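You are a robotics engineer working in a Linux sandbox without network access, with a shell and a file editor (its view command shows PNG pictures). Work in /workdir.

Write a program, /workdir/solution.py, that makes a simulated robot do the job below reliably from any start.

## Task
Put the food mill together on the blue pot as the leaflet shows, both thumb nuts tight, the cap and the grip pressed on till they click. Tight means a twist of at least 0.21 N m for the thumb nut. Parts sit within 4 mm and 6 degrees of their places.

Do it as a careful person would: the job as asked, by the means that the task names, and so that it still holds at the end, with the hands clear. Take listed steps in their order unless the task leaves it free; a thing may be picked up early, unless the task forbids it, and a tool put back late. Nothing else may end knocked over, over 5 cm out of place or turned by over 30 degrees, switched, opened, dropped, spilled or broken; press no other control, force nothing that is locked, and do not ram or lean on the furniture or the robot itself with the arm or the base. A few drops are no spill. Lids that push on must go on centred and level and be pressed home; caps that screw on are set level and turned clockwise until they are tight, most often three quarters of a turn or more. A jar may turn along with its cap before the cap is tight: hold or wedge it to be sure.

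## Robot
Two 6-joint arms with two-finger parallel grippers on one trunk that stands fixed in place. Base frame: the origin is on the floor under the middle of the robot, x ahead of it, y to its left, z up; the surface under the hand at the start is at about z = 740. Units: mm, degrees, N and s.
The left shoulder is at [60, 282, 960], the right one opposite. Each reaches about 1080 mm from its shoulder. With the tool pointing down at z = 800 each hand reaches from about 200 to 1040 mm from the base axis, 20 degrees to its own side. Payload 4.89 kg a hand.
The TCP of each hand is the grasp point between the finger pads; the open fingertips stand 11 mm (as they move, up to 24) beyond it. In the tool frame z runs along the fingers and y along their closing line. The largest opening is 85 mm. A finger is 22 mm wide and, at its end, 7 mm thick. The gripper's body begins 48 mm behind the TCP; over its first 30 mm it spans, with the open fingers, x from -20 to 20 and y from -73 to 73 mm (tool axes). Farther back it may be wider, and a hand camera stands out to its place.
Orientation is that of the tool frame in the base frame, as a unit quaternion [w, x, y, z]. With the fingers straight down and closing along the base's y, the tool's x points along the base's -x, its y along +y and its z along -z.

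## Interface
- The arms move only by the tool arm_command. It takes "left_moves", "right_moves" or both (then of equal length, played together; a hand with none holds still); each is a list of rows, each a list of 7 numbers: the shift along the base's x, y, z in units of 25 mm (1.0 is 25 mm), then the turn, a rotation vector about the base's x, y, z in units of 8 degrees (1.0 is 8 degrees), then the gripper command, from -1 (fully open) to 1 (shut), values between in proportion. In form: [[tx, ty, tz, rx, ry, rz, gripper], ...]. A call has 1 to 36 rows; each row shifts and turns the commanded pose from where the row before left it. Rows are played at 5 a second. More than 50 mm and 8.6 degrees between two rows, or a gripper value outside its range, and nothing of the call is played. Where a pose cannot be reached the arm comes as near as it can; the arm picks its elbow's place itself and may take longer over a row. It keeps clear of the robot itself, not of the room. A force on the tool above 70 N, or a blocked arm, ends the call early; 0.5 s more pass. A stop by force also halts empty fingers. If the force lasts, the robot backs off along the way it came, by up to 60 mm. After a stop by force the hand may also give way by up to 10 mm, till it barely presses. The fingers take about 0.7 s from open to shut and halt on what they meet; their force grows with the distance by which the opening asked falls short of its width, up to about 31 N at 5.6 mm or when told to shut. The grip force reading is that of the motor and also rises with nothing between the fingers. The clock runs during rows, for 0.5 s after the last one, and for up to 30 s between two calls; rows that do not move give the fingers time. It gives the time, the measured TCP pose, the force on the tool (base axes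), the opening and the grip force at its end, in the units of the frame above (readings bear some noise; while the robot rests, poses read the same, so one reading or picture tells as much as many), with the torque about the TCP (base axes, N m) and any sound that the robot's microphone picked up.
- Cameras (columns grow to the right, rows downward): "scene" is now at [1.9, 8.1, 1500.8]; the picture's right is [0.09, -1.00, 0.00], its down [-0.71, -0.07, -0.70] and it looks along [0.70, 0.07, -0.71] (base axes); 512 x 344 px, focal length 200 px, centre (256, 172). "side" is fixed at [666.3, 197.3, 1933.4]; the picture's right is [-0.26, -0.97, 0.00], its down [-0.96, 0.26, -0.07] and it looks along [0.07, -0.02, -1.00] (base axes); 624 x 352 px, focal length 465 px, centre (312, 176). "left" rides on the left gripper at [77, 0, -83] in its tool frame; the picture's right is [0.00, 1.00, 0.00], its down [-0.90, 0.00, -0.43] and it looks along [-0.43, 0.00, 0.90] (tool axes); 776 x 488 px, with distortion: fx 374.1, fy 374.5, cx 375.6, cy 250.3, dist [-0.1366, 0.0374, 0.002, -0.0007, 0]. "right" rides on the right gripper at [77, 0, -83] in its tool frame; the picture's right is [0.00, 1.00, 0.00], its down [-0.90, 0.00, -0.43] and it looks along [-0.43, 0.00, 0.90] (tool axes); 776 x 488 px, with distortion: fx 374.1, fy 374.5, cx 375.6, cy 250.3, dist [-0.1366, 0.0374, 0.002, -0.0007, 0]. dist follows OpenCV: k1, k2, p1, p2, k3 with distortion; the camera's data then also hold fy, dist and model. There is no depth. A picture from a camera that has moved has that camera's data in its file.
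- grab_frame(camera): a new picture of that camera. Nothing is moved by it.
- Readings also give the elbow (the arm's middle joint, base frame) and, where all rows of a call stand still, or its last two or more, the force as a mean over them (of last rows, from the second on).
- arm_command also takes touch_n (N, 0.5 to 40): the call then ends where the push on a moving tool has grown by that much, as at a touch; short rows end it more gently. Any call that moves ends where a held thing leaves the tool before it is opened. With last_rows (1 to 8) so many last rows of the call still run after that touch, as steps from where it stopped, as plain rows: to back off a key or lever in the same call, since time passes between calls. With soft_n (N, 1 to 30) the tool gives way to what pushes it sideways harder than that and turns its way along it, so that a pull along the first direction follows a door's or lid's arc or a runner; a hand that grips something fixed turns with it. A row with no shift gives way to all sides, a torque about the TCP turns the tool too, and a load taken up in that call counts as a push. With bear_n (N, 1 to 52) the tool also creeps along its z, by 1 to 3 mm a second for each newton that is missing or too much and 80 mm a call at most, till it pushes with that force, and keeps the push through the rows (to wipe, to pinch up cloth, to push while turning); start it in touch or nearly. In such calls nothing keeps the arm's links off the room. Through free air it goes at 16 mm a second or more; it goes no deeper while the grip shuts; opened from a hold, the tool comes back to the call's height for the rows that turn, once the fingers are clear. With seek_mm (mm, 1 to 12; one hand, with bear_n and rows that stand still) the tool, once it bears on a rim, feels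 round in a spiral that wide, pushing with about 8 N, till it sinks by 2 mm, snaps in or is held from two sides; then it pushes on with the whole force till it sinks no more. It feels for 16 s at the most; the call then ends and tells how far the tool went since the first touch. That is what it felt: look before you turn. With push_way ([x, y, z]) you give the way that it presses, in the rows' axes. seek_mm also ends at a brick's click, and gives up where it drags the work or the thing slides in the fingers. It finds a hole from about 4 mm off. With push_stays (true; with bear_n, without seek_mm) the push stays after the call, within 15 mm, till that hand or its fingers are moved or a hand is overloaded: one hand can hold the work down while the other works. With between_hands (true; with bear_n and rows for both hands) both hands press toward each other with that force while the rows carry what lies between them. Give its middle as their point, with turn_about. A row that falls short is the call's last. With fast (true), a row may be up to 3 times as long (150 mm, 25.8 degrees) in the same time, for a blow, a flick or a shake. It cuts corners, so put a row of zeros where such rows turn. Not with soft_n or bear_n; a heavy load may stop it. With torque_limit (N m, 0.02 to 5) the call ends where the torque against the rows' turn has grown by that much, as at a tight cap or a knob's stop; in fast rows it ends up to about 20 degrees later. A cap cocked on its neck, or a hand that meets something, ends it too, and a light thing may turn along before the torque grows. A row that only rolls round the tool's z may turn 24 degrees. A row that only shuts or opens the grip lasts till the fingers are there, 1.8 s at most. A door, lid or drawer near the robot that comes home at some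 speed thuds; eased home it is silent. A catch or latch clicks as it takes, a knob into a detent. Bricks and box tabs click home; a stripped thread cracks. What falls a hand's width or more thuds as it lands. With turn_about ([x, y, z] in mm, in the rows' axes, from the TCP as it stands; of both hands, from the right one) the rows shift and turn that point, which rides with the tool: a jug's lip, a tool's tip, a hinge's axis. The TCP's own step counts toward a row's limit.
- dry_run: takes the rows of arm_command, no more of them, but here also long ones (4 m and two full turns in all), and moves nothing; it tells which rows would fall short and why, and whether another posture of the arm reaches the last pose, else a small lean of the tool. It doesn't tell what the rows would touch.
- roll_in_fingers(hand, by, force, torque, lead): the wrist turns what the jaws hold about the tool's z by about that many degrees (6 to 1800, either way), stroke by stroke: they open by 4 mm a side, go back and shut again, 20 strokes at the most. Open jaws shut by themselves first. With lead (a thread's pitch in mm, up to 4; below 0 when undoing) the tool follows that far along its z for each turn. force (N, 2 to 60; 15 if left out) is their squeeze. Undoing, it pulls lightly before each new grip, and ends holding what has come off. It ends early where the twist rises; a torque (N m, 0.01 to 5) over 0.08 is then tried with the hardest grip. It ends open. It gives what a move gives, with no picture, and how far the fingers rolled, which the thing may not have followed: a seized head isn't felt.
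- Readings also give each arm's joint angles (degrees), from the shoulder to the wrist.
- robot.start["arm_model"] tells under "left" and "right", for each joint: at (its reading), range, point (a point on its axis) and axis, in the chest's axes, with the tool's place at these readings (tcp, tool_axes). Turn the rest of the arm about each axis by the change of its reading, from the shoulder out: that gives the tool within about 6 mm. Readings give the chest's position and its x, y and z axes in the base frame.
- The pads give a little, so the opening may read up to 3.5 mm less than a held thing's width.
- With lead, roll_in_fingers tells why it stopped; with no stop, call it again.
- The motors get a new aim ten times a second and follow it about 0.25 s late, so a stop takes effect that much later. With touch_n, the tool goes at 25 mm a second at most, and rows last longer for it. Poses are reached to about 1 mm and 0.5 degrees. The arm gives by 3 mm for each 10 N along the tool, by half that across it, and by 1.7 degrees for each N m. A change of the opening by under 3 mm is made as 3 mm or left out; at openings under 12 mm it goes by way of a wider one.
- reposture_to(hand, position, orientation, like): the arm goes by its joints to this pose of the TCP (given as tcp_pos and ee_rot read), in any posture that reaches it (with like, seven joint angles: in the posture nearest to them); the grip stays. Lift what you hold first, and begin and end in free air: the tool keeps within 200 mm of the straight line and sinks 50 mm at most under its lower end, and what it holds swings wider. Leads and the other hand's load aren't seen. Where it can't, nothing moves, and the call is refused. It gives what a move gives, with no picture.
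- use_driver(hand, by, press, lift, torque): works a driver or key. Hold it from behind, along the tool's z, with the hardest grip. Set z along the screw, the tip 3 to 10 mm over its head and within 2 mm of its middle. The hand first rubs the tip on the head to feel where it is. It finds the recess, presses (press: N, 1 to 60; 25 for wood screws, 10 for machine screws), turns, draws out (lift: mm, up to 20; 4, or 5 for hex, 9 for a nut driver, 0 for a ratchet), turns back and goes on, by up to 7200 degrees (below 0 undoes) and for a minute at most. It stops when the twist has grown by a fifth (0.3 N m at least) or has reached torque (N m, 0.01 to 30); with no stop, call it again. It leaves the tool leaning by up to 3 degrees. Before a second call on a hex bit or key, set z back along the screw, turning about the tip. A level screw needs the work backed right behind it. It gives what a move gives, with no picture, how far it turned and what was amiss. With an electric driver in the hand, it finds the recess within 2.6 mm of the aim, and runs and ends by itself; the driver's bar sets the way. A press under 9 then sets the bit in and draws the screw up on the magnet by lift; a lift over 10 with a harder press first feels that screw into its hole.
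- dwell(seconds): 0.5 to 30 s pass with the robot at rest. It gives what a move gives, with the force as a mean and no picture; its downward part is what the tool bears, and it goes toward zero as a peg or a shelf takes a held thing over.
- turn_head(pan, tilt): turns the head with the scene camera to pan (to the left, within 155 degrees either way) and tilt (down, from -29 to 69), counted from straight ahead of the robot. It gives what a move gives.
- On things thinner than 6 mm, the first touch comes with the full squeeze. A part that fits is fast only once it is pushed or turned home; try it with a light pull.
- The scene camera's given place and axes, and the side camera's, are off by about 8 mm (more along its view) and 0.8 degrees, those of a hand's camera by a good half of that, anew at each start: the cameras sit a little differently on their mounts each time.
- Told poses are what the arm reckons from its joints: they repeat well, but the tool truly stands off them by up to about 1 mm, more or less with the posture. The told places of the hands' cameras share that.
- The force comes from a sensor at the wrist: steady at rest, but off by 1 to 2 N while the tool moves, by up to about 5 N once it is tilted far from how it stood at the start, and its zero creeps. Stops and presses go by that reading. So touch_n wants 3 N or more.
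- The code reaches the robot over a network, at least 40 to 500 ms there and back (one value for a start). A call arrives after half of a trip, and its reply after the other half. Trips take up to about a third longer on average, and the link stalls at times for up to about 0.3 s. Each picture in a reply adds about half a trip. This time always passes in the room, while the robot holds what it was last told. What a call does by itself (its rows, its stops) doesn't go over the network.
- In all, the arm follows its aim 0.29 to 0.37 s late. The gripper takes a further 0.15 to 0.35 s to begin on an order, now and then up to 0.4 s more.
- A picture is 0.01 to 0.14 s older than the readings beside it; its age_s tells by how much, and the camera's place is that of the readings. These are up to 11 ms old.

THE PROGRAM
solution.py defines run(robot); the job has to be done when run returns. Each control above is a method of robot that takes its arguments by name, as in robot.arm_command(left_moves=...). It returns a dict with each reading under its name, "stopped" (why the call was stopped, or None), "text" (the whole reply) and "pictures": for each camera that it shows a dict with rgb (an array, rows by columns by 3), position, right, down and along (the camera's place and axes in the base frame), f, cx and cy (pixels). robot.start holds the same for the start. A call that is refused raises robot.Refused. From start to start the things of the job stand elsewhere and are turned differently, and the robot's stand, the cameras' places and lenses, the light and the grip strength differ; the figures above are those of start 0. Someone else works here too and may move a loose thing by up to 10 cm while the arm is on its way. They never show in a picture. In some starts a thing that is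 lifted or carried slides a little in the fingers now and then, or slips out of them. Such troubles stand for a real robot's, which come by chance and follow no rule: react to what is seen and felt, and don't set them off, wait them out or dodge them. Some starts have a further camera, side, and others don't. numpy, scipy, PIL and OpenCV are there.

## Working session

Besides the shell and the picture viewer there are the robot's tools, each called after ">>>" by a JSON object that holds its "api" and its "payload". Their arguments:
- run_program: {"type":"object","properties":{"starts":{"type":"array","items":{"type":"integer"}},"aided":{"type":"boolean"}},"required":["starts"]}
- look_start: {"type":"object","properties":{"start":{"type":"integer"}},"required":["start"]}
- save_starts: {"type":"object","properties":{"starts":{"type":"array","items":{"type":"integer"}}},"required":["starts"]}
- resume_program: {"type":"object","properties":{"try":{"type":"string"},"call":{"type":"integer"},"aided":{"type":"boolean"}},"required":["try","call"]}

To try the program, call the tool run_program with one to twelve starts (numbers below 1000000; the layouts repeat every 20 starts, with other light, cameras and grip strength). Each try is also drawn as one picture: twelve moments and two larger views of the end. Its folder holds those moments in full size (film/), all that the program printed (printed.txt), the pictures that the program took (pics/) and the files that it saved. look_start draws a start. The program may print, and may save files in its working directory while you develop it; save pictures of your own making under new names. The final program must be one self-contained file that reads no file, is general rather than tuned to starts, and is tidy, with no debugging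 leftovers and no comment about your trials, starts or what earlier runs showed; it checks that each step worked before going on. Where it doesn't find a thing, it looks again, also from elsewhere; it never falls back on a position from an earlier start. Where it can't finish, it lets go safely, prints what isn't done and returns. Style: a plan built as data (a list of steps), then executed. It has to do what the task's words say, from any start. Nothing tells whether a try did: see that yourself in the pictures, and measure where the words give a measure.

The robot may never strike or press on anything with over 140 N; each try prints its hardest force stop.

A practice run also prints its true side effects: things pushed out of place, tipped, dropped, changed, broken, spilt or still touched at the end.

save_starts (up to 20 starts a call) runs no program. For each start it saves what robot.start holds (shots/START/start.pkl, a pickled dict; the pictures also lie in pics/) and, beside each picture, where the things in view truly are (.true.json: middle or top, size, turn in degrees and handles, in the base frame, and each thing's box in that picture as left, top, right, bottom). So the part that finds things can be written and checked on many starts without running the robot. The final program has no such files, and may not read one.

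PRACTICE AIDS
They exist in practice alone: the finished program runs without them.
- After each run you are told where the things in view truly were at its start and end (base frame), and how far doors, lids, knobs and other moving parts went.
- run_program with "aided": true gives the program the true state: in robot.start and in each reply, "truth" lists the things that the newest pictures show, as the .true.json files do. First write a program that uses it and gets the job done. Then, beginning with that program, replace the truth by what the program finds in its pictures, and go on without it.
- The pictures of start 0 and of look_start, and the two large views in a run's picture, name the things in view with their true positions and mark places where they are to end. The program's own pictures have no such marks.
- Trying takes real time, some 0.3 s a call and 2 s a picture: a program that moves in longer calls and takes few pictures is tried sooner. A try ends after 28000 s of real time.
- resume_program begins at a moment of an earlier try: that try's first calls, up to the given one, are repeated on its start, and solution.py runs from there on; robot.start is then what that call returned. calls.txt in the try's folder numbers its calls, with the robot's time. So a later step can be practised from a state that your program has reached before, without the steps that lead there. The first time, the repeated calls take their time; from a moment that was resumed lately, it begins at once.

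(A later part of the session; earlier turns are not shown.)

```bash
cd /workdir; cat > /tmp/a.py <<'E'
import json,glob,pickle
import numpy as np
from PIL import Image
for s in range(20):
    th={}
    for f in sorted(glob.glob(f'shots/{s}/pics/*.true.json')):
        for t in json.load(open(f))['things']:
            th[(t['name'],tuple(t['centre']))]=t
    d=pickle.load(open(f'shots/{s}/start.pkl','rb'))
    print('---',s,d['left_tcp_pos'],d['right_tcp_pos'],d['chest position'],d['head pan, tilt'],list(d['pictures']))
    for k,t in sorted(th.items()):
        print('  ',t['name'],t['centre'],t['size'],t['yaw'],t['tilt'],t['foot_top_z'])
ims=[Image.open(f'shots/{s}/pics/000_side.png') for s in range(20)]
for k in range(2):
    W=Image.new('RGB',(624*3,352*4))
    for i,im in enumerate(ims[k*10:k*10+10]): W.paste(im,((i%3)*624,(i//3)*352))
    W.save(f'/tmp/side{k}.png')
E
python3 /tmp/a.py
```

```text
--- 0 [533.4, 285.7, 1095.6] [579.3, -189.3, 1089.1] [-0.0, -0.2, 960.0] [5.3, 45.5] ['scene', 'right', 'left', 'side']
   blue enamel pot [799.0, 226.0, 783.0] [260.0, 180.0, 85.0] -90.0 0 [740.0, 825.0]
   coil spring [574.0, 88.0, 754.0] [20.0, 20.0, 28.0] 18.0 0 [740.0, 768.0]
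   cross bar [692.0, -80.0, 748.0] [248.0, 24.0, 16.0] -82.0 0 [740.0, 756.0]
   food mill bowl [873.0, 611.0, 790.0] [246.0, 289.0, 101.0] 29.0 0 [740.0, 841.0]
   red cap [558.0, -102.0, 749.0] [22.0, 22.0, 19.0] -36.0 0 [740.0, 759.0]
   red crank [592.0, -15.0, 758.0] [94.0, 24.0, 36.0] 146.0 0 [740.0, 776.0]
   sieve disc [830.0, -1.0, 751.0] [120.0, 120.0, 23.0] -82.0 0 [740.0, 763.0]
   spiral sweeper [827.0, -183.0, 798.0] [112.0, 112.0, 117.0] -63.0 0 [740.0, 857.0]
   thumb nut [611.0, 275.0, 748.0] [30.0, 30.0, 17.0] 115.0 0 [740.0, 757.0]
   thumb nut [628.0, 337.0, 748.0] [30.0, 30.0, 17.0] -24.0 0 [740.0, 757.0]
   white collar [653.0, 494.0, 746.0] [28.0, 28.0, 11.0] -92.0 0 [740.0, 751.0]
   wooden grip [576.0, -175.0, 755.0] [32.0, 32.0, 46.0] 13.0 83 [736.0, 773.0]
--- 1 [666.4, 415.3, 1089.8] [542.3, -141.6, 1052.8] [-0.0, -0.1, 959.9] [2.2, 45.1] ['scene', 'right', 'left', 'side']
   blue enamel pot [808.0, 198.0, 783.0] [260.0, 180.0, 85.0] -88.0 0 [740.0, 825.0]
   coil spring [650.0, 100.0, 754.0] [20.0, 20.0, 28.0] -107.0 0 [740.0, 768.0]
   cross bar [646.0, -203.0, 748.0] [248.0, 24.0, 16.0] -177.0 0 [740.0, 756.0]
   food mill bowl [856.0, 571.0, 790.0] [246.0, 289.0, 101.0] -172.0 0 [740.0, 841.0]
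   red cap [678.0, -4.0, 749.0] [22.0, 22.0, 19.0] -143.0 0 [740.0, 759.0]
   red crank [602.0, 13.0, 758.0] [94.0, 24.0, 36.0] -123.0 0 [740.0, 776.0]
   sieve disc [882.0, -73.0, 751.0] [120.0, 120.0, 23.0] -142.0 0 [740.0, 763.0]
   spiral sweeper [865.0, -239.0, 798.0] [112.0, 112.0, 117.0] -102.0 0 [740.0, 857.0]
   thumb nut [664.0, 305.0, 748.0] [30.0, 30.0, 17.0] -157.0 0 [740.0, 757.0]
   thumb nut [690.0, 370.0, 748.0] [30.0, 30.0, 17.0] -89.0 0 [740.0, 757.0]
   white collar [596.0, 252.0, 746.0] [28.0, 28.0, 11.0] 76.0 0 [740.0, 751.0]
   wooden grip [547.0, -80.0, 755.0] [32.0, 32.0, 46.0] -154.0 83 [736.0, 773.0]
--- 2 [679.6, 403.3, 1031.6] [551.3, -222.1, 1019.2] [0.1, -0.2, 960.1] [3.6, 44.9] ['scene', 'right', 'left', 'side']
   blue enamel pot [796.0, 226.0, 783.0] [260.0, 180.0, 85.0] -93.0 0 [740.0, 825.0]
   coil spring [594.0, 436.0, 754.0] [20.0, 20.0, 28.0] 138.0 0 [740.0, 768.0]
   cross bar [704.0, -50.0, 748.0] [248.0, 24.0, 16.0] 83.0 0 [740.0, 756.0]
   food mill bowl [849.0, 577.0, 790.0] [246.0, 289.0, 101.0] -172.0 0 [740.0, 841.0]
   red cap [636.0, -36.0, 749.0] [22.0, 22.0, 19.0] -39.0 0 [740.0, 759.0]
   red crank [582.0, -23.0, 758.0] [94.0, 24.0, 36.0] -98.0 0 [740.0, 776.0]
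   sieve disc [901.0, 3.0, 752.0] [120.0, 120.0, 23.0] -77.0 0 [740.0, 763.0]
   spiral sweeper [845.0, -186.0, 798.0] [112.0, 112.0, 117.0] 152.0 0 [740.0, 857.0]
   thumb nut [629.0, 76.0, 748.0] [30.0, 30.0, 17.0] -18.0 0 [740.0, 757.0]
   thumb nut [649.0, 362.0, 748.0] [30.0, 30.0, 17.0] 88.0 0 [740.0, 757.0]
   white collar [624.0, 236.0, 746.0] [28.0, 28.0, 11.0] -173.0 0 [740.0, 751.0]
   wooden grip [664.0, -244.0, 754.0] [32.0, 32.0, 46.0] -50.0 84 [734.0, 775.0]
--- 3 [586.4, 298.4, 1067.7] [605.9, -152.3, 1011.0] [-0.1, 0.2, 960.1] [11.8, 45.3] ['scene', 'right', 'left', 'side']
   blue enamel pot [822.0, 210.0, 783.0] [260.0, 180.0, 85.0] -93.0 0 [740.0, 825.0]
   coil spring [609.0, 338.0, 754.0] [20.0, 20.0, 28.0] 91.0 0 [740.0, 768.0]
   cross bar [705.0, -100.0, 748.0] [248.0, 24.0, 16.0] -90.0 0 [740.0, 756.0]
   food mill bowl [758.0, 574.0, 790.0] [246.0, 289.0, 101.0] 178.0 0 [740.0, 841.0]
   red cap [654.0, -13.0, 749.0] [22.0, 22.0, 19.0] 131.0 0 [740.0, 759.0]
   red crank [644.0, 165.0, 758.0] [94.0, 24.0, 36.0] 109.0 0 [740.0, 776.0]
   sieve disc [861.0, -57.0, 752.0] [120.0, 120.0, 23.0] -94.0 0 [740.0, 763.0]
   spiral sweeper [835.0, -268.0, 798.0] [112.0, 112.0, 117.0] -139.0 0 [740.0, 857.0]
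   thumb nut [629.0, 267.0, 748.0] [30.0, 30.0, 17.0] -38.0 0 [740.0, 757.0]
   thumb nut [687.0, 320.0, 748.0] [30.0, 30.0, 17.0] 27.0 0 [740.0, 757.0]
   white collar [578.0, 147.0, 746.0] [28.0, 28.0, 11.0] 108.0 0 [740.0, 751.0]
   wooden grip [614.0, -132.0, 754.0] [32.0, 32.0, 46.0] 164.0 83 [730.0, 778.0]
--- 4 [574.7, 276.6, 1034.4] [577.9, -280.1, 1009.7] [0.1, -0.0, 959.9] [13.7, 45.4] ['scene', 'right', 'left', 'side']
   blue enamel pot [888.0, 183.0, 783.0] [260.0, 180.0, 85.0] 86.0 0 [740.0, 825.0]
   coil spring [735.0, 175.0, 754.0] [20.0, 20.0, 28.0] 170.0 0 [740.0, 768.0]
   cross bar [694.0, -180.0, 748.0] [248.0, 24.0, 16.0] -63.0 0 [740.0, 756.0]
   food mill bowl [778.0, 556.0, 790.0] [246.0, 289.0, 101.0] 129.0 0 [740.0, 841.0]
   red cap [623.0, 18.0, 749.0] [22.0, 22.0, 19.0] 85.0 0 [740.0, 759.0]
   red crank [691.0, 54.0, 758.0] [94.0, 24.0, 36.0] 87.0 0 [740.0, 776.0]
   sieve disc [908.0, -54.0, 751.0] [120.0, 120.0, 23.0] -2.0 0 [740.0, 763.0]
   spiral sweeper [893.0, -197.0, 798.0] [112.0, 112.0, 117.0] -97.0 0 [740.0, 857.0]
   thumb nut [580.0, -64.0, 748.0] [30.0, 30.0, 17.0] -8.0 0 [740.0, 757.0]
   thumb nut [741.0, 260.0, 748.0] [30.0, 30.0, 17.0] 81.0 0 [740.0, 757.0]
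   white collar [635.0, 158.0, 746.0] [28.0, 28.0, 11.0] 180.0 0 [740.0, 751.0]
   wooden grip [891.0, -370.0, 755.0] [32.0, 32.0, 46.0] -66.0 83 [736.0, 773.0]
--- 5 [605.7, 255.1, 1103.3] [568.7, -175.1, 1050.4] [0.0, 0.2, 959.7] [5.9, 44.0] ['scene', 'right', 'left', 'side']
   blue enamel pot [850.0, 256.0, 783.0] [260.0, 180.0, 85.0] -95.0 0 [740.0, 825.0]
   coil spring [639.0, 215.0, 754.0] [20.0, 20.0, 28.0] -175.0 0 [740.0, 768.0]
   cross bar [750.0, -37.0, 748.0] [248.0, 24.0, 16.0] -88.0 0 [740.0, 756.0]
   food mill bowl [942.0, 645.0, 790.0] [246.0, 289.0, 101.0] -126.0 0 [740.0, 841.0]
   red cap [707.0, -214.0, 749.0] [22.0, 22.0, 19.0] -108.0 0 [740.0, 759.0]
   red crank [657.0, -32.0, 758.0] [94.0, 24.0, 36.0] 169.0 0 [740.0, 776.0]
   sieve disc [872.0, 11.0, 751.0] [120.0, 120.0, 23.0] 18.0 0 [740.0, 763.0]
   spiral sweeper [889.0, -250.0, 798.0] [112.0, 112.0, 117.0] 99.0 0 [740.0, 857.0]
   thumb nut [653.0, 478.0, 748.0] [30.0, 30.0, 17.0] 150.0 0 [740.0, 757.0]
   thumb nut [658.0, 146.0, 748.0] [30.0, 30.0, 17.0] 42.0 0 [740.0, 757.0]
   white collar [709.0, 349.0, 746.0] [28.0, 28.0, 11.0] 10.0 0 [740.0, 751.0]
   wooden grip [606.0, 87.0, 754.0] [32.0, 32.0, 46.0] 171.0 83 [730.0, 778.0]
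--- 6 [578.8, 254.9, 1099.6] [562.6, -200.1, 1083.6] [-0.1, -0.1, 959.8] [-4.3, 45.0] ['scene', 'right', 'left', 'side']
   blue enamel pot [867.0, 147.0, 783.0] [260.0, 180.0, 85.0] -78.0 0 [740.0, 825.0]
   coil spring [718.0, 100.0, 754.0] [20.0, 20.0, 28.0] -50.0 0 [740.0, 768.0]
   cross bar [774.0, -157.0, 748.0] [248.0, 24.0, 16.0] -88.0 0 [740.0, 756.0]
   food mill bowl [940.0, 512.0, 790.0] [246.0, 289.0, 101.0] -174.0 0 [740.0, 841.0]
   red cap [622.0, 348.0, 749.0] [22.0, 22.0, 19.0] -47.0 0 [740.0, 759.0]
   red crank [682.0, -114.0, 758.0] [94.0, 24.0, 36.0] -9.0 0 [740.0, 776.0]
   sieve disc [904.0, -154.0, 751.0] [120.0, 120.0, 23.0] 61.0 0 [740.0, 763.0]
   spiral sweeper [923.0, -344.0, 798.0] [112.0, 112.0, 117.0] 35.0 0 [740.0, 857.0]
   thumb nut [630.0, 68.0, 748.0] [30.0, 30.0, 17.0] 98.0 0 [740.0, 757.0]
   thumb nut [648.0, 134.0, 748.0] [30.0, 30.0, 17.0] -83.0 0 [740.0, 757.0]
   white collar [704.0, -3.0, 746.0] [28.0, 28.0, 11.0] -94.0 0 [740.0, 751.0]
   wooden grip [737.0, -324.0, 754.0] [32.0, 32.0, 46.0] -118.0 84 [734.0, 775.0]
--- 7 [701.5, 334.6, 1028.1] [544.1, -135.6, 1027.4] [-0.1, -0.0, 960.0] [3.0, 45.1] ['scene', 'right', 'left', 'side']
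   blue enamel pot [791.0, 257.0, 783.0] [260.0, 180.0, 85.0] -90.0 0 [740.0, 825.0]
   coil spring [666.0, 290.0, 754.0] [20.0, 20.0, 28.0] 180.0 0 [740.0, 768.0]
   cross bar [686.0, -48.0, 748.0] [248.0, 24.0, 16.0] -101.0 0 [740.0, 756.0]
   food mill bowl [893.0, 602.0, 790.0] [246.0, 289.0, 101.0] -41.0 0 [740.0, 841.0]
   red cap [781.0, -100.0, 749.0] [22.0, 22.0, 19.0] 16.0 0 [740.0, 759.0]
   red crank [593.0, -136.0, 758.0] [94.0, 24.0, 36.0] 90.0 0 [740.0, 776.0]
   sieve disc [807.0, 39.0, 752.0] [120.0, 120.0, 23.0] -93.0 0 [740.0, 763.0]
   spiral sweeper [814.0, -201.0, 798.0] [112.0, 112.0, 117.0] 11.0 0 [740.0, 857.0]
   thumb nut [588.0, -33.0, 748.0] [30.0, 30.0, 17.0] 157.0 0 [740.0, 757.0]
   thumb nut [604.0, 257.0, 748.0] [30.0, 30.0, 17.0] 101.0 0 [740.0, 757.0]
   white collar [641.0, 346.0, 746.0] [28.0, 28.0, 11.0] 15.0 0 [740.0, 751.0]
   wooden grip [645.0, 143.0, 754.0] [32.0, 32.0, 46.0] -166.0 82 [730.0, 778.0]
--- 8 [647.9, 313.5, 1049.3] [508.7, -236.6, 1089.9] [0.1, -0.1, 959.9] [0.1, 42.5] ['scene', 'right', 'left', 'side']
   blue enamel pot [908.0, 145.0, 783.0] [260.0, 180.0, 85.0] -91.0 0 [740.0, 825.0]
   coil spring [700.0, 159.0, 754.0] [20.0, 20.0, 28.0] -97.0 0 [740.0, 768.0]
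   cross bar [737.0, -95.0, 748.0] [248.0, 24.0, 16.0] -80.0 0 [740.0, 756.0]
   food mill bowl [913.0, 504.0, 790.0] [246.0, 289.0, 101.0] 55.0 0 [740.0, 841.0]
   red cap [832.0, -147.0, 749.0] [22.0, 22.0, 19.0] 51.0 0 [740.0, 759.0]
   red crank [660.0, 86.0, 758.0] [94.0, 24.0, 36.0] 92.0 0 [740.0, 776.0]
   sieve disc [1003.0, -78.0, 752.0] [120.0, 120.0, 23.0] -90.0 0 [740.0, 763.0]
   spiral sweeper [976.0, -235.0, 798.0] [112.0, 112.0, 117.0] 65.0 0 [740.0, 857.0]
   thumb nut [655.0, -109.0, 748.0] [30.0, 30.0, 17.0] -2.0 0 [740.0, 757.0]
   thumb nut [736.0, 251.0, 748.0] [30.0, 30.0, 17.0] -117.0 0 [740.0, 757.0]
   white collar [778.0, 184.0, 746.0] [28.0, 28.0, 11.0] 125.0 0 [740.0, 751.0]
   wooden grip [758.0, 63.0, 754.0] [32.0, 32.0, 46.0] -109.0 83 [730.0, 778.0]
--- 9 [618.7, 342.8, 1110.0] [550.9, -105.5, 1061.1] [0.1, 0.0, 960.0] [4.9, 44.5] ['scene', 'right', 'left', 'side']
   blue enamel pot [796.0, 279.0, 783.0] [260.0, 180.0, 85.0] -86.0 0 [740.0, 825.0]
   coil spring [680.0, 108.0, 754.0] [20.0, 20.0, 28.0] -162.0 0 [740.0, 768.0]
   cross bar [591.0, -61.0, 748.0] [248.0, 24.0, 16.0] 94.0 0 [740.0, 756.0]
   food mill bowl [852.0, 630.0, 790.0] [246.0, 289.0, 101.0] 42.0 0 [740.0, 841.0]
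   red cap [585.0, 314.0, 749.0] [22.0, 22.0, 19.0] -19.0 0 [740.0, 759.0]
   red crank [789.0, -54.0, 758.0] [94.0, 24.0, 36.0] 152.0 0 [740.0, 776.0]
   sieve disc [821.0, 59.0, 752.0] [120.0, 120.0, 23.0] -92.0 0 [740.0, 763.0]
   spiral sweeper [828.0, -212.0, 798.0] [112.0, 112.0, 117.0] -75.0 0 [740.0, 857.0]
   thumb nut [648.0, 320.0, 748.0] [30.0, 30.0, 17.0] -154.0 0 [740.0, 757.0]
   thumb nut [660.0, 159.0, 748.0] [30.0, 30.0, 17.0] -166.0 0 [740.0, 757.0]
   white collar [641.0, 248.0, 746.0] [28.0, 28.0, 11.0] 56.0 0 [740.0, 751.0]
   wooden grip [928.0, -43.0, 755.0] [32.0, 32.0, 46.0] 34.0 83 [736.0, 773.0]
--- 10 [510.5, 232.3, 1046.3] [645.5, -171.5, 1030.8] [0.1, 0.0, 960.1] [14.8, 46.2] ['scene', 'right', 'left', 'side']
   blue enamel pot [833.0, 249.0, 783.0] [260.0, 180.0, 85.0] -88.0 0 [740.0, 825.0]
   coil spring [675.0, 270.0, 754.0] [20.0, 20.0, 28.0] 149.0 0 [740.0, 768.0]
   cross bar [664.0, -12.0, 748.0] [248.0, 24.0, 16.0] -88.0 0 [740.0, 756.0]
   food mill bowl [747.0, 614.0, 790.0] [246.0, 289.0, 101.0] 115.0 0 [740.0, 841.0]
   red cap [579.0, 177.0, 749.0] [22.0, 22.0, 19.0] 3.0 0 [740.0, 759.0]
   red crank [617.0, 9.0, 758.0] [94.0, 24.0, 36.0] -94.0 0 [740.0, 776.0]
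   sieve disc [768.0, 19.0, 751.0] [120.0, 120.0, 23.0] -94.0 0 [740.0, 763.0]
   spiral sweeper [857.0, -228.0, 798.0] [112.0, 112.0, 117.0] -114.0 0 [740.0, 857.0]
   thumb nut [526.0, -42.0, 748.0] [30.0, 30.0, 17.0] 83.0 0 [740.0, 757.0]
   thumb nut [588.0, 376.0, 748.0] [30.0, 30.0, 17.0] 162.0 0 [740.0, 757.0]
   white collar [582.0, 298.0, 746.0] [28.0, 28.0, 11.0] -141.0 0 [740.0, 751.0]
   wooden grip [601.0, -183.0, 754.0] [32.0, 32.0, 46.0] -176.0 83 [730.0, 778.0]
--- 11 [531.2, 400.6, 1027.2] [536.0, -164.4, 1090.5] [0.1, -0.1, 960.0] [12.9, 44.1] ['scene', 'right', 'left', 'side']
   blue enamel pot [854.0, 322.0, 783.0] [260.0, 180.0, 85.0] -89.0 0 [740.0, 825.0]
   coil spring [710.0, 293.0, 754.0] [20.0, 20.0, 28.0] -145.0 0 [740.0, 768.0]
   cross bar [759.0, 36.0, 748.0] [248.0, 24.0, 16.0] -79.0 0 [740.0, 756.0]
   food mill bowl [859.0, 696.0, 790.0] [246.0, 289.0, 101.0] -164.0 0 [740.0, 841.0]
   red cap [612.0, 419.0, 749.0] [22.0, 22.0, 19.0] -104.0 0 [740.0, 759.0]
   red crank [734.0, -183.0, 758.0] [94.0, 24.0, 36.0] -103.0 0 [740.0, 776.0]
   sieve disc [911.0, 63.0, 752.0] [120.0, 120.0, 23.0] -102.0 0 [740.0, 763.0]
   spiral sweeper [900.0, -140.0, 798.0] [112.0, 112.0, 117.0] 59.0 0 [740.0, 857.0]
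   thumb nut [609.0, 233.0, 748.0] [30.0, 30.0, 17.0] -180.0 0 [740.0, 757.0]
   thumb nut [677.0, 69.0, 748.0] [30.0, 30.0, 17.0] 124.0 0 [740.0, 757.0]
   white collar [682.0, 363.0, 746.0] [28.0, 28.0, 11.0] 119.0 0 [740.0, 751.0]
   wooden grip [666.0, 157.0, 755.0] [32.0, 32.0, 46.0] -168.0 83 [736.0, 773.0]
--- 12 [653.7, 293.9, 1016.9] [582.8, -191.8, 1060.7] [0.0, -0.1, 960.1] [3.3, 44.1] ['scene', 'right', 'left', 'side']
   blue enamel pot [875.0, 236.0, 783.0] [260.0, 180.0, 85.0] -100.0 0 [740.0, 825.0]
   coil spring [646.0, 175.0, 754.0] [20.0, 20.0, 28.0] 127.0 0 [740.0, 768.0]
   cross bar [751.0, -89.0, 748.0] [248.0, 24.0, 16.0] -87.0 0 [740.0, 756.0]
   food mill bowl [841.0, 593.0, 790.0] [246.0, 289.0, 101.0] -52.0 0 [740.0, 841.0]
   red cap [725.0, 73.0, 749.0] [22.0, 22.0, 19.0] 21.0 0 [740.0, 759.0]
   red crank [663.0, -44.0, 758.0] [94.0, 24.0, 36.0] 154.0 0 [740.0, 776.0]
   sieve disc [909.0, -5.0, 751.0] [120.0, 120.0, 23.0] 170.0 0 [740.0, 763.0]
   spiral sweeper [861.0, -221.0, 798.0] [112.0, 112.0, 117.0] 11.0 0 [740.0, 857.0]
   thumb nut [698.0, 277.0, 748.0] [30.0, 30.0, 17.0] 156.0 0 [740.0, 757.0]
   thumb nut [723.0, 181.0, 748.0] [30.0, 30.0, 17.0] 21.0 0 [740.0, 757.0]
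   white collar [688.0, 348.0, 746.0] [28.0, 28.0, 11.0] -38.0 0 [740.0, 751.0]
   wooden grip [618.0, 64.0, 754.0] [32.0, 32.0, 46.0] 167.0 83 [730.0, 778.0]
--- 13 [666.7, 295.0, 1055.0] [612.6, -193.6, 1045.4] [0.1, -0.0, 959.9] [21.6, 38.5] ['scene', 'right', 'left', 'side']
   blue enamel pot [796.0, 301.0, 783.0] [260.0, 180.0, 85.0] -96.0 0 [740.0, 825.0]
   coil spring [576.0, 381.0, 754.0] [20.0, 20.0, 28.0] 133.0 0 [740.0, 768.0]
   cross bar [694.0, 0.0, 748.0] [248.0, 24.0, 16.0] -78.0 0 [740.0, 756.0]
   food mill bowl [836.0, 639.0, 790.0] [246.0, 289.0, 101.0] 167.0 0 [740.0, 841.0]
   red cap [665.0, 411.0, 749.0] [22.0, 22.0, 19.0] 10.0 0 [740.0, 759.0]
   red crank [580.0, 44.0, 758.0] [94.0, 24.0, 36.0] 0.0 0 [740.0, 776.0]
   sieve disc [863.0, 51.0, 752.0] [120.0, 120.0, 23.0] -104.0 0 [740.0, 763.0]
   spiral sweeper [886.0, -120.0, 798.0] [112.0, 112.0, 117.0] -12.0 0 [740.0, 857.0]
   thumb nut [619.0, -92.0, 748.0] [30.0, 30.0, 17.0] 8.0 0 [740.0, 757.0]
   thumb nut [641.0, 498.0, 748.0] [30.0, 30.0, 17.0] 21.0 0 [740.0, 757.0]
   white collar [659.0, 205.0, 746.0] [28.0, 28.0, 11.0] 22.0 0 [740.0, 751.0]
   wooden grip [590.0, 215.0, 754.0] [32.0, 32.0, 46.0] -74.0 83 [730.0, 778.0]
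--- 14 [630.9, 280.2, 1081.4] [575.0, -209.3, 1051.4] [0.0, 0.2, 960.1] [14.2, 46.9] ['scene', 'right', 'left', 'side']
   blue enamel pot [794.0, 219.0, 783.0] [260.0, 180.0, 85.0] -90.0 0 [740.0, 825.0]
   coil spring [573.0, 403.0, 754.0] [20.0, 20.0, 28.0] -127.0 0 [740.0, 768.0]
   cross bar [660.0, -124.0, 748.0] [248.0, 24.0, 16.0] -77.0 0 [740.0, 756.0]
   food mill bowl [786.0, 552.0, 790.0] [246.0, 289.0, 101.0] 116.0 0 [740.0, 841.0]
   red cap [966.0, 217.0, 749.0] [22.0, 22.0, 19.0] -110.0 0 [740.0, 759.0]
   red crank [574.0, -226.0, 758.0] [94.0, 24.0, 36.0] 76.0 0 [740.0, 776.0]
   sieve disc [825.0, -3.0, 752.0] [120.0, 120.0, 23.0] -78.0 0 [740.0, 763.0]
   spiral sweeper [812.0, -178.0, 798.0] [112.0, 112.0, 117.0] 34.0 0 [740.0, 857.0]
   thumb nut [598.0, 110.0, 748.0] [30.0, 30.0, 17.0] -142.0 0 [740.0, 757.0]
   thumb nut [660.0, 119.0, 748.0] [30.0, 30.0, 17.0] 130.0 0 [740.0, 757.0]
   white collar [661.0, 317.0, 746.0] [28.0, 28.0, 11.0] 79.0 0 [740.0, 751.0]
   wooden grip [574.0, -113.0, 754.0] [32.0, 32.0, 46.0] -159.0 84 [734.0, 775.0]
--- 15 [540.8, 146.9, 1093.6] [502.1, -249.2, 1059.1] [-0.2, 0.1, 960.0] [4.1, 45.5] ['scene', 'right', 'left', 'side']
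   blue enamel pot [807.0, 100.0, 783.0] [260.0, 180.0, 85.0] -87.0 0 [740.0, 825.0]
   coil spring [697.0, -95.0, 754.0] [20.0, 20.0, 28.0] -124.0 0 [740.0, 768.0]
   cross bar [696.0, -376.0, 748.0] [248.0, 24.0, 16.0] 105.0 0 [740.0, 756.0]
   food mill bowl [802.0, 442.0, 790.0] [246.0, 289.0, 101.0] -177.0 0 [740.0, 841.0]
   red cap [533.0, 118.0, 749.0] [22.0, 22.0, 19.0] -144.0 0 [740.0, 759.0]
   red crank [610.0, -81.0, 758.0] [94.0, 24.0, 36.0] -90.0 0 [740.0, 776.0]
   sieve disc [800.0, -163.0, 752.0] [120.0, 120.0, 23.0] -100.0 0 [740.0, 763.0]
   spiral sweeper [851.0, -366.0, 798.0] [112.0, 112.0, 117.0] -10.0 0 [740.0, 857.0]
   thumb nut [618.0, 49.0, 748.0] [30.0, 30.0, 17.0] -163.0 0 [740.0, 757.0]
   thumb nut [672.0, -22.0, 748.0] [30.0, 30.0, 17.0] 105.0 0 [740.0, 757.0]
   white collar [599.0, -207.0, 746.0] [28.0, 28.0, 11.0] 87.0 0 [740.0, 751.0]
   wooden grip [664.0, -163.0, 754.0] [32.0, 32.0, 46.0] -158.0 84 [734.0, 775.0]
--- 16 [709.3, 307.0, 1014.4] [572.9, -249.0, 1018.6] [0.0, -0.0, 960.1] [16.2, 43.4] ['scene', 'right', 'left', 'side']
   blue enamel pot [807.0, 175.0, 783.0] [260.0, 180.0, 85.0] -83.0 0 [740.0, 825.0]
   coil spring [640.0, 215.0, 754.0] [20.0, 20.0, 28.0] -60.0 0 [740.0, 768.0]
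   cross bar [715.0, -140.0, 748.0] [248.0, 24.0, 16.0] -99.0 0 [740.0, 756.0]
   food mill bowl [752.0, 552.0, 790.0] [246.0, 289.0, 101.0] 160.0 0 [740.0, 841.0]
   red cap [640.0, -34.0, 749.0] [22.0, 22.0, 19.0] 123.0 0 [740.0, 759.0]
   red crank [605.0, -266.0, 758.0] [94.0, 24.0, 36.0] 115.0 0 [740.0, 776.0]
   sieve disc [870.0, -89.0, 752.0] [120.0, 120.0, 23.0] -120.0 0 [740.0, 763.0]
   spiral sweeper [886.0, -263.0, 798.0] [112.0, 112.0, 117.0] -88.0 0 [740.0, 857.0]
   thumb nut [588.0, -22.0, 748.0] [30.0, 30.0, 17.0] -179.0 0 [740.0, 757.0]
   thumb nut [618.0, 287.0, 748.0] [30.0, 30.0, 17.0] 146.0 0 [740.0, 757.0]
   white collar [561.0, 241.0, 746.0] [28.0, 28.0, 11.0] -125.0 0 [740.0, 751.0]
   wooden grip [686.0, -338.0, 754.0] [32.0, 32.0, 46.0] -114.0 83 [730.0, 778.0]
--- 17 [612.9, 294.9, 1065.2] [528.2, -188.1, 1044.1] [0.0, -0.1, 960.0] [3.3, 43.0] ['scene', 'right', 'left', 'side']
   blue enamel pot [900.0, 149.0, 783.0] [260.0, 180.0, 85.0] 86.0 0 [740.0, 825.0]
   coil spring [733.0, 399.0, 754.0] [20.0, 20.0, 28.0] 123.0 0 [740.0, 768.0]
   cross bar [774.0, -211.0, 748.0] [248.0, 24.0, 16.0] 99.0 0 [740.0, 756.0]
   food mill bowl [929.0, 485.0, 790.0] [246.0, 289.0, 101.0] -91.0 0 [740.0, 841.0]
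   red cap [721.0, 210.0, 749.0] [22.0, 22.0, 19.0] -86.0 0 [740.0, 759.0]
   red crank [658.0, -42.0, 758.0] [94.0, 24.0, 36.0] 102.0 0 [740.0, 776.0]
   sieve disc [910.0, -77.0, 752.0] [120.0, 120.0, 23.0] -92.0 0 [740.0, 763.0]
   spiral sweeper [932.0, -228.0, 798.0] [112.0, 112.0, 117.0] 0.0 0 [740.0, 857.0]
   thumb nut [671.0, 139.0, 748.0] [30.0, 30.0, 17.0] 13.0 0 [740.0, 757.0]
   thumb nut [725.0, 158.0, 748.0] [30.0, 30.0, 17.0] 12.0 0 [740.0, 757.0]
   white collar [759.0, -35.0, 746.0] [28.0, 28.0, 11.0] 102.0 0 [740.0, 751.0]
   wooden grip [744.0, 57.0, 755.0] [32.0, 32.0, 46.0] 50.0 83 [736.0, 773.0]
--- 18 [531.2, 285.3, 1090.6] [598.6, -285.0, 1102.2] [0.1, -0.0, 959.9] [4.9, 31.9] ['scene', 'right', 'left', 'side']
   blue enamel pot [904.0, 142.0, 783.0] [260.0, 180.0, 85.0] -84.0 0 [740.0, 825.0]
   coil spring [735.0, 164.0, 754.0] [20.0, 20.0, 28.0] 145.0 0 [740.0, 768.0]
   cross bar [807.0, -206.0, 748.0] [248.0, 24.0, 16.0] -89.0 0 [740.0, 756.0]
   food mill bowl [1015.0, 457.0, 790.0] [246.0, 289.0, 101.0] 0.0 0 [740.0, 841.0]
   red cap [758.0, -66.0, 749.0] [22.0, 22.0, 19.0] 6.0 0 [740.0, 759.0]
   red crank [728.0, -183.0, 758.0] [94.0, 24.0, 36.0] 145.0 0 [740.0, 776.0]
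   sieve disc [936.0, -100.0, 752.0] [120.0, 120.0, 23.0] -111.0 0 [740.0, 763.0]
   spiral sweeper [934.0, -309.0, 798.0] [112.0, 112.0, 117.0] 110.0 0 [740.0, 857.0]
   thumb nut [693.0, -13.0, 748.0] [30.0, 30.0, 17.0] -157.0 0 [740.0, 757.0]
   thumb nut [775.0, 326.0, 748.0] [30.0, 30.0, 17.0] 15.0 0 [740.0, 757.0]
   white collar [688.0, -106.0, 746.0] [28.0, 28.0, 11.0] 166.0 0 [740.0, 751.0]
   wooden grip [675.0, -281.0, 754.0] [32.0, 32.0, 46.0] 144.0 83 [730.0, 778.0]
--- 19 [656.1, 326.6, 1085.8] [662.7, -313.5, 1093.1] [0.0, -0.1, 960.0] [3.0, 44.9] ['scene', 'right', 'left', 'side']
   blue enamel pot [796.0, 217.0, 783.0] [260.0, 180.0, 85.0] -89.0 0 [740.0, 825.0]
   coil spring [696.0, 379.0, 754.0] [20.0, 20.0, 28.0] -170.0 0 [740.0, 768.0]
   cross bar [719.0, -90.0, 748.0] [248.0, 24.0, 16.0] -96.0 0 [740.0, 756.0]
   food mill bowl [864.0, 605.0, 790.0] [246.0, 289.0, 101.0] 130.0 0 [740.0, 841.0]
   red cap [569.0, -175.0, 749.0] [22.0, 22.0, 19.0] -121.0 0 [740.0, 759.0]
   red crank [633.0, 16.0, 758.0] [94.0, 24.0, 36.0] 100.0 0 [740.0, 776.0]
   sieve disc [854.0, -13.0, 752.0] [120.0, 120.0, 23.0] -84.0 0 [740.0, 763.0]
   spiral sweeper [876.0, -177.0, 798.0] [112.0, 112.0, 117.0] 172.0 0 [740.0, 857.0]
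   thumb nut [624.0, -97.0, 748.0] [30.0, 30.0, 17.0] 10.0 0 [740.0, 757.0]
   thumb nut [665.0, 189.0, 748.0] [30.0, 30.0, 17.0] 156.0 0 [740.0, 757.0]
   white collar [590.0, 125.0, 746.0] [28.0, 28.0, 11.0] -44.0 0 [740.0, 751.0]
   wooden grip [577.0, 254.0, 754.0] [32.0, 32.0, 46.0] -170.0 83 [730.0, 778.0]
```

View /tmp/side0.png

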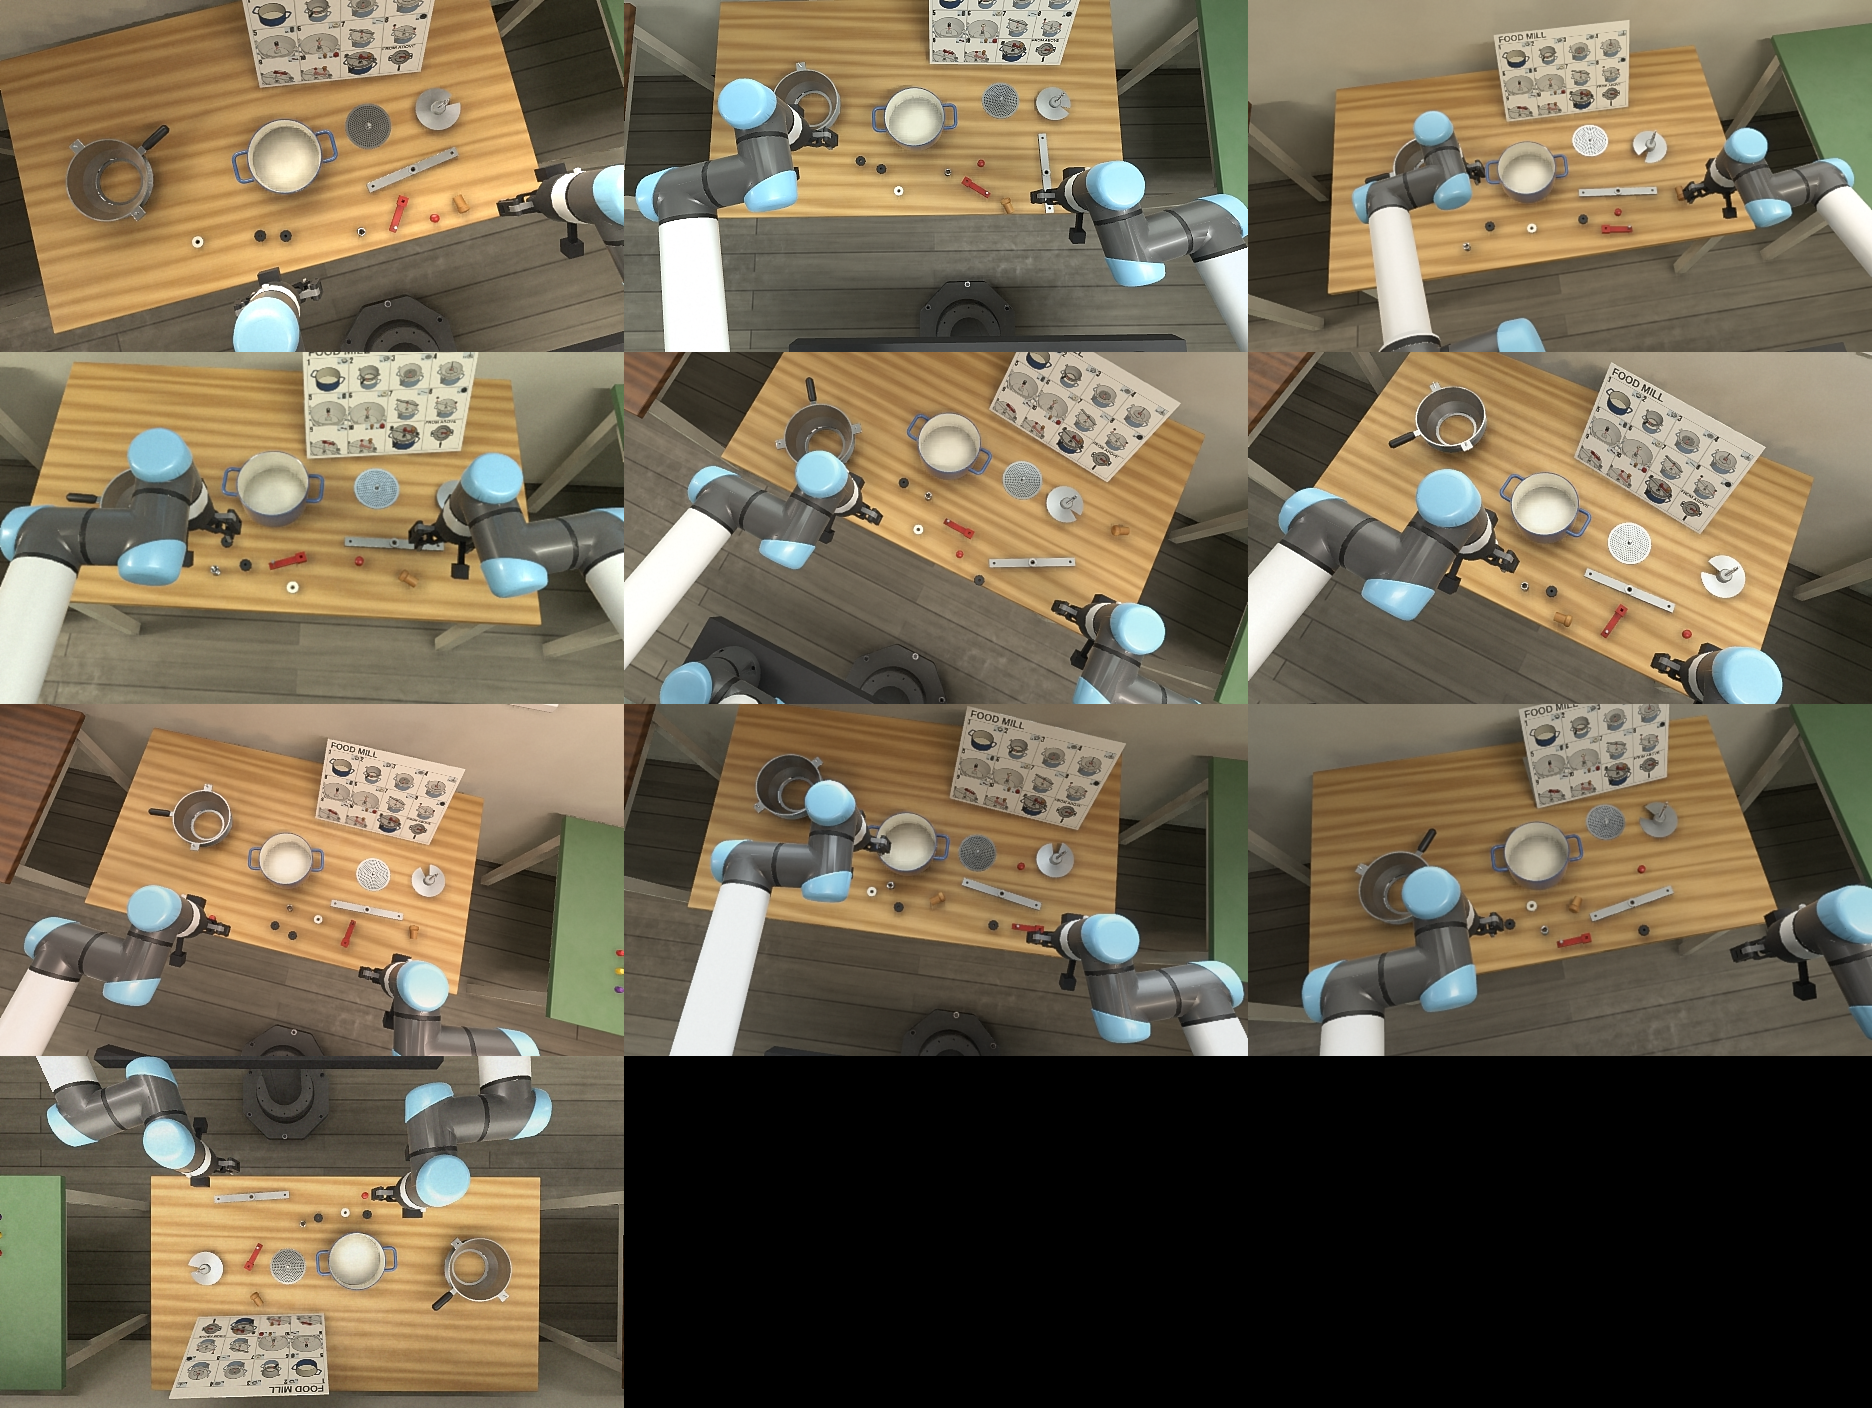

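View /tmp/side1.png

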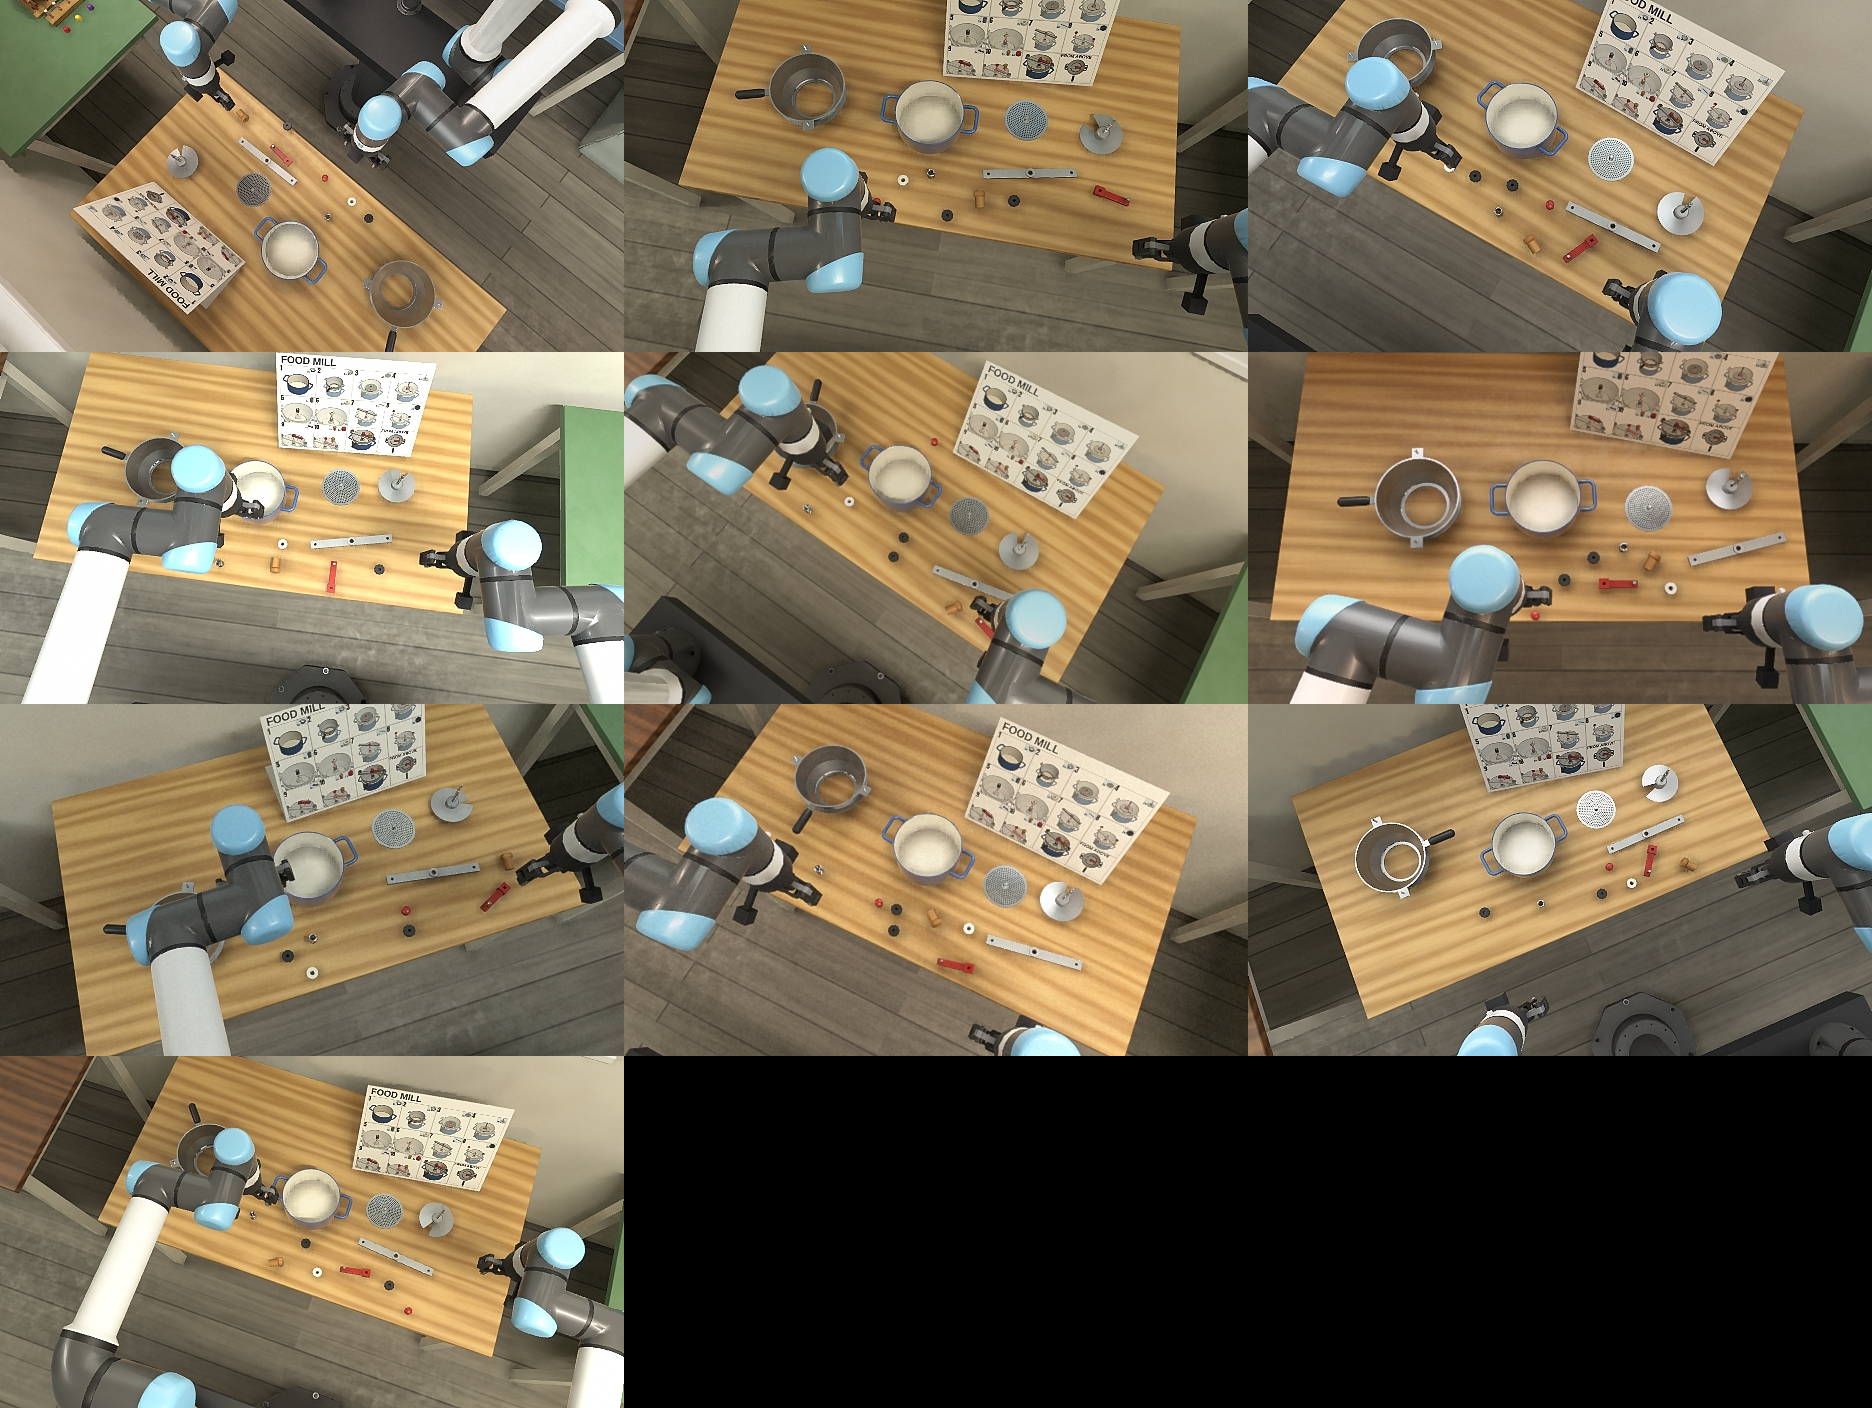

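```bash
mkdir -p /workdir/dev; cd /workdir; cat > dev/base0.py <<'E'
import math, time, pickle
import numpy as np, cv2
from scipy.spatial.transform import Rotation as Rot

DOWN = np.array([[-1., 0, 0], [0, 1, 0], [0, 0, -1]])
def rz(a): return Rot.from_euler('z', a, degrees=True).as_matrix()
def ry(a): return Rot.from_euler('y', a, degrees=True).as_matrix()
def rx(a): return Rot.from_euler('x', a, degrees=True).as_matrix()
def q2R(q): return Rot.from_quat([q[1], q[2], q[3], q[0]]).as_matrix()
CAM_AT = np.array([77., 0, -83]); CAM_ALONG = np.array([-0.4315, 0, 0.9021])
class Rig:
    def __init__(s, robot):
        s.r = robot; s.last = robot.start; s.g = {'left': -1., 'right': -1.}
        s.log = []
    def pos(s, h): return np.array(s.last[h + '_tcp_pos'], float)
    def R(s, h): return q2R(s.last[h + '_ee_rot'])
    def note(s, o, tag=''):
        s.last = {**s.last, **o}
        return o
    def rows(s, h, p, R=None, g=None, step=45., turn=8., p0=None, R0=None):
        p0 = s.pos(h) if p0 is None else p0; R0 = s.R(h) if R0 is None else R0
        R = R0 if R is None else R
        d = np.asarray(p, float) - p0; w = np.degrees(Rot.from_matrix(R @ R0.T).as_rotvec())
        n = max(1, int(math.ceil(max(np.linalg.norm(d) / step, np.linalg.norm(w) / turn))))
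        g = s.g[h] if g is None else g
        return [list(d / n / 25) + list(w / n / 8) + [g] for _ in range(n)]
    def play(s, h, rows, **kw):
        for i in range(0, len(rows), 36):
            o = s.note(s.r.arm_command(**{h + '_moves': [[float(x) for x in r] for r in rows[i:i + 36]]}, **kw))
            s.g[h] = rows[min(i + 35, len(rows) - 1)][6]
            if o['stopped']: break
        return o
    def move(s, h, p, R=None, g=None, step=45., turn=8., **kw):
        o = s.play(h, s.rows(h, p, R, g, step, turn), **kw)
        print('move', h, np.round(p, 1), '->', s.pos(h), 'F', o[h + '_wrist_force'], 'T', o[h + '_wrist_torque'], 'w', o[h + '_width'], o['stopped'], 't', o['time_s'], list(o.get('pictures', {})))
        return o
    def cam_pose(s, target, dist, R):
        along = R @ CAM_ALONG
        return np.asarray(target, float) - along * dist - R @ CAM_AT
    def snap(s, cam):
        o = s.note(s.r.grab_frame(camera=cam)); return o['pictures'][cam]
E
cat > /tmp/a.py <<'E'
import pickle,numpy as np
d=pickle.load(open('/workdir/shots/0/start.pkl','rb'))
p=d['pictures']['side']
for u,v in [(260,87),(422,69)]:
    r=p['along']+p['right']*(u-p['cx'])/p['f']+p['down']*(v-p['cy'])/p['f']
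    print(p['position']+r*(740-p['position'][2])/r[2])
p=d['pictures']['scene']
for u,v in [(235,88),(307,91)]:
    r=p['along']+p['right']*(u-p['cx'])/p['f']+p['down']*(v-p['cy'])/p['f']
    print([ (p['position']+r*(x-p['position'][0])/r[0]).round() for x in (1050,1100,1150)])
E
python3 /tmp/a.py
```

```text
[1007.5921603   245.33206556  740.        ]
[ 943.00048521 -175.92989996  740.        ]
[array([1050.,  218., 1056.]), array([1100.,  228., 1034.]), array([1150.,  238., 1013.])]
[array([1050., -160., 1055.]), array([1100., -168., 1033.]), array([1150., -176., 1012.])]
```

```bash
cd /workdir; cat dev/base0.py > solution.py; cat >> solution.py <<'E'
def run(robot):
    g = Rig(robot); h = 'right'
    c = np.array([1020., 28, 888]); yaw = -8.7
    R = rz(yaw) @ ry(-45) @ DOWN
    u = rz(yaw) @ np.array([0, 1., 0]); v = rz(yaw) @ np.array([0.3, 0, 0.95])
    g.move('left', [560, 480, 1100])
    g.move(h, g.cam_pose(c + v * 40, 330, R), R); g.snap(h)
    for dv in (120, 40, -10):
        for du in (110, -110):
            g.move(h, g.cam_pose(c + u * du + v * dv, 200, R), R); g.snap(h)
    g.move(h, [700, -100, 1050], DOWN)
E
```

```text
(no output)
```

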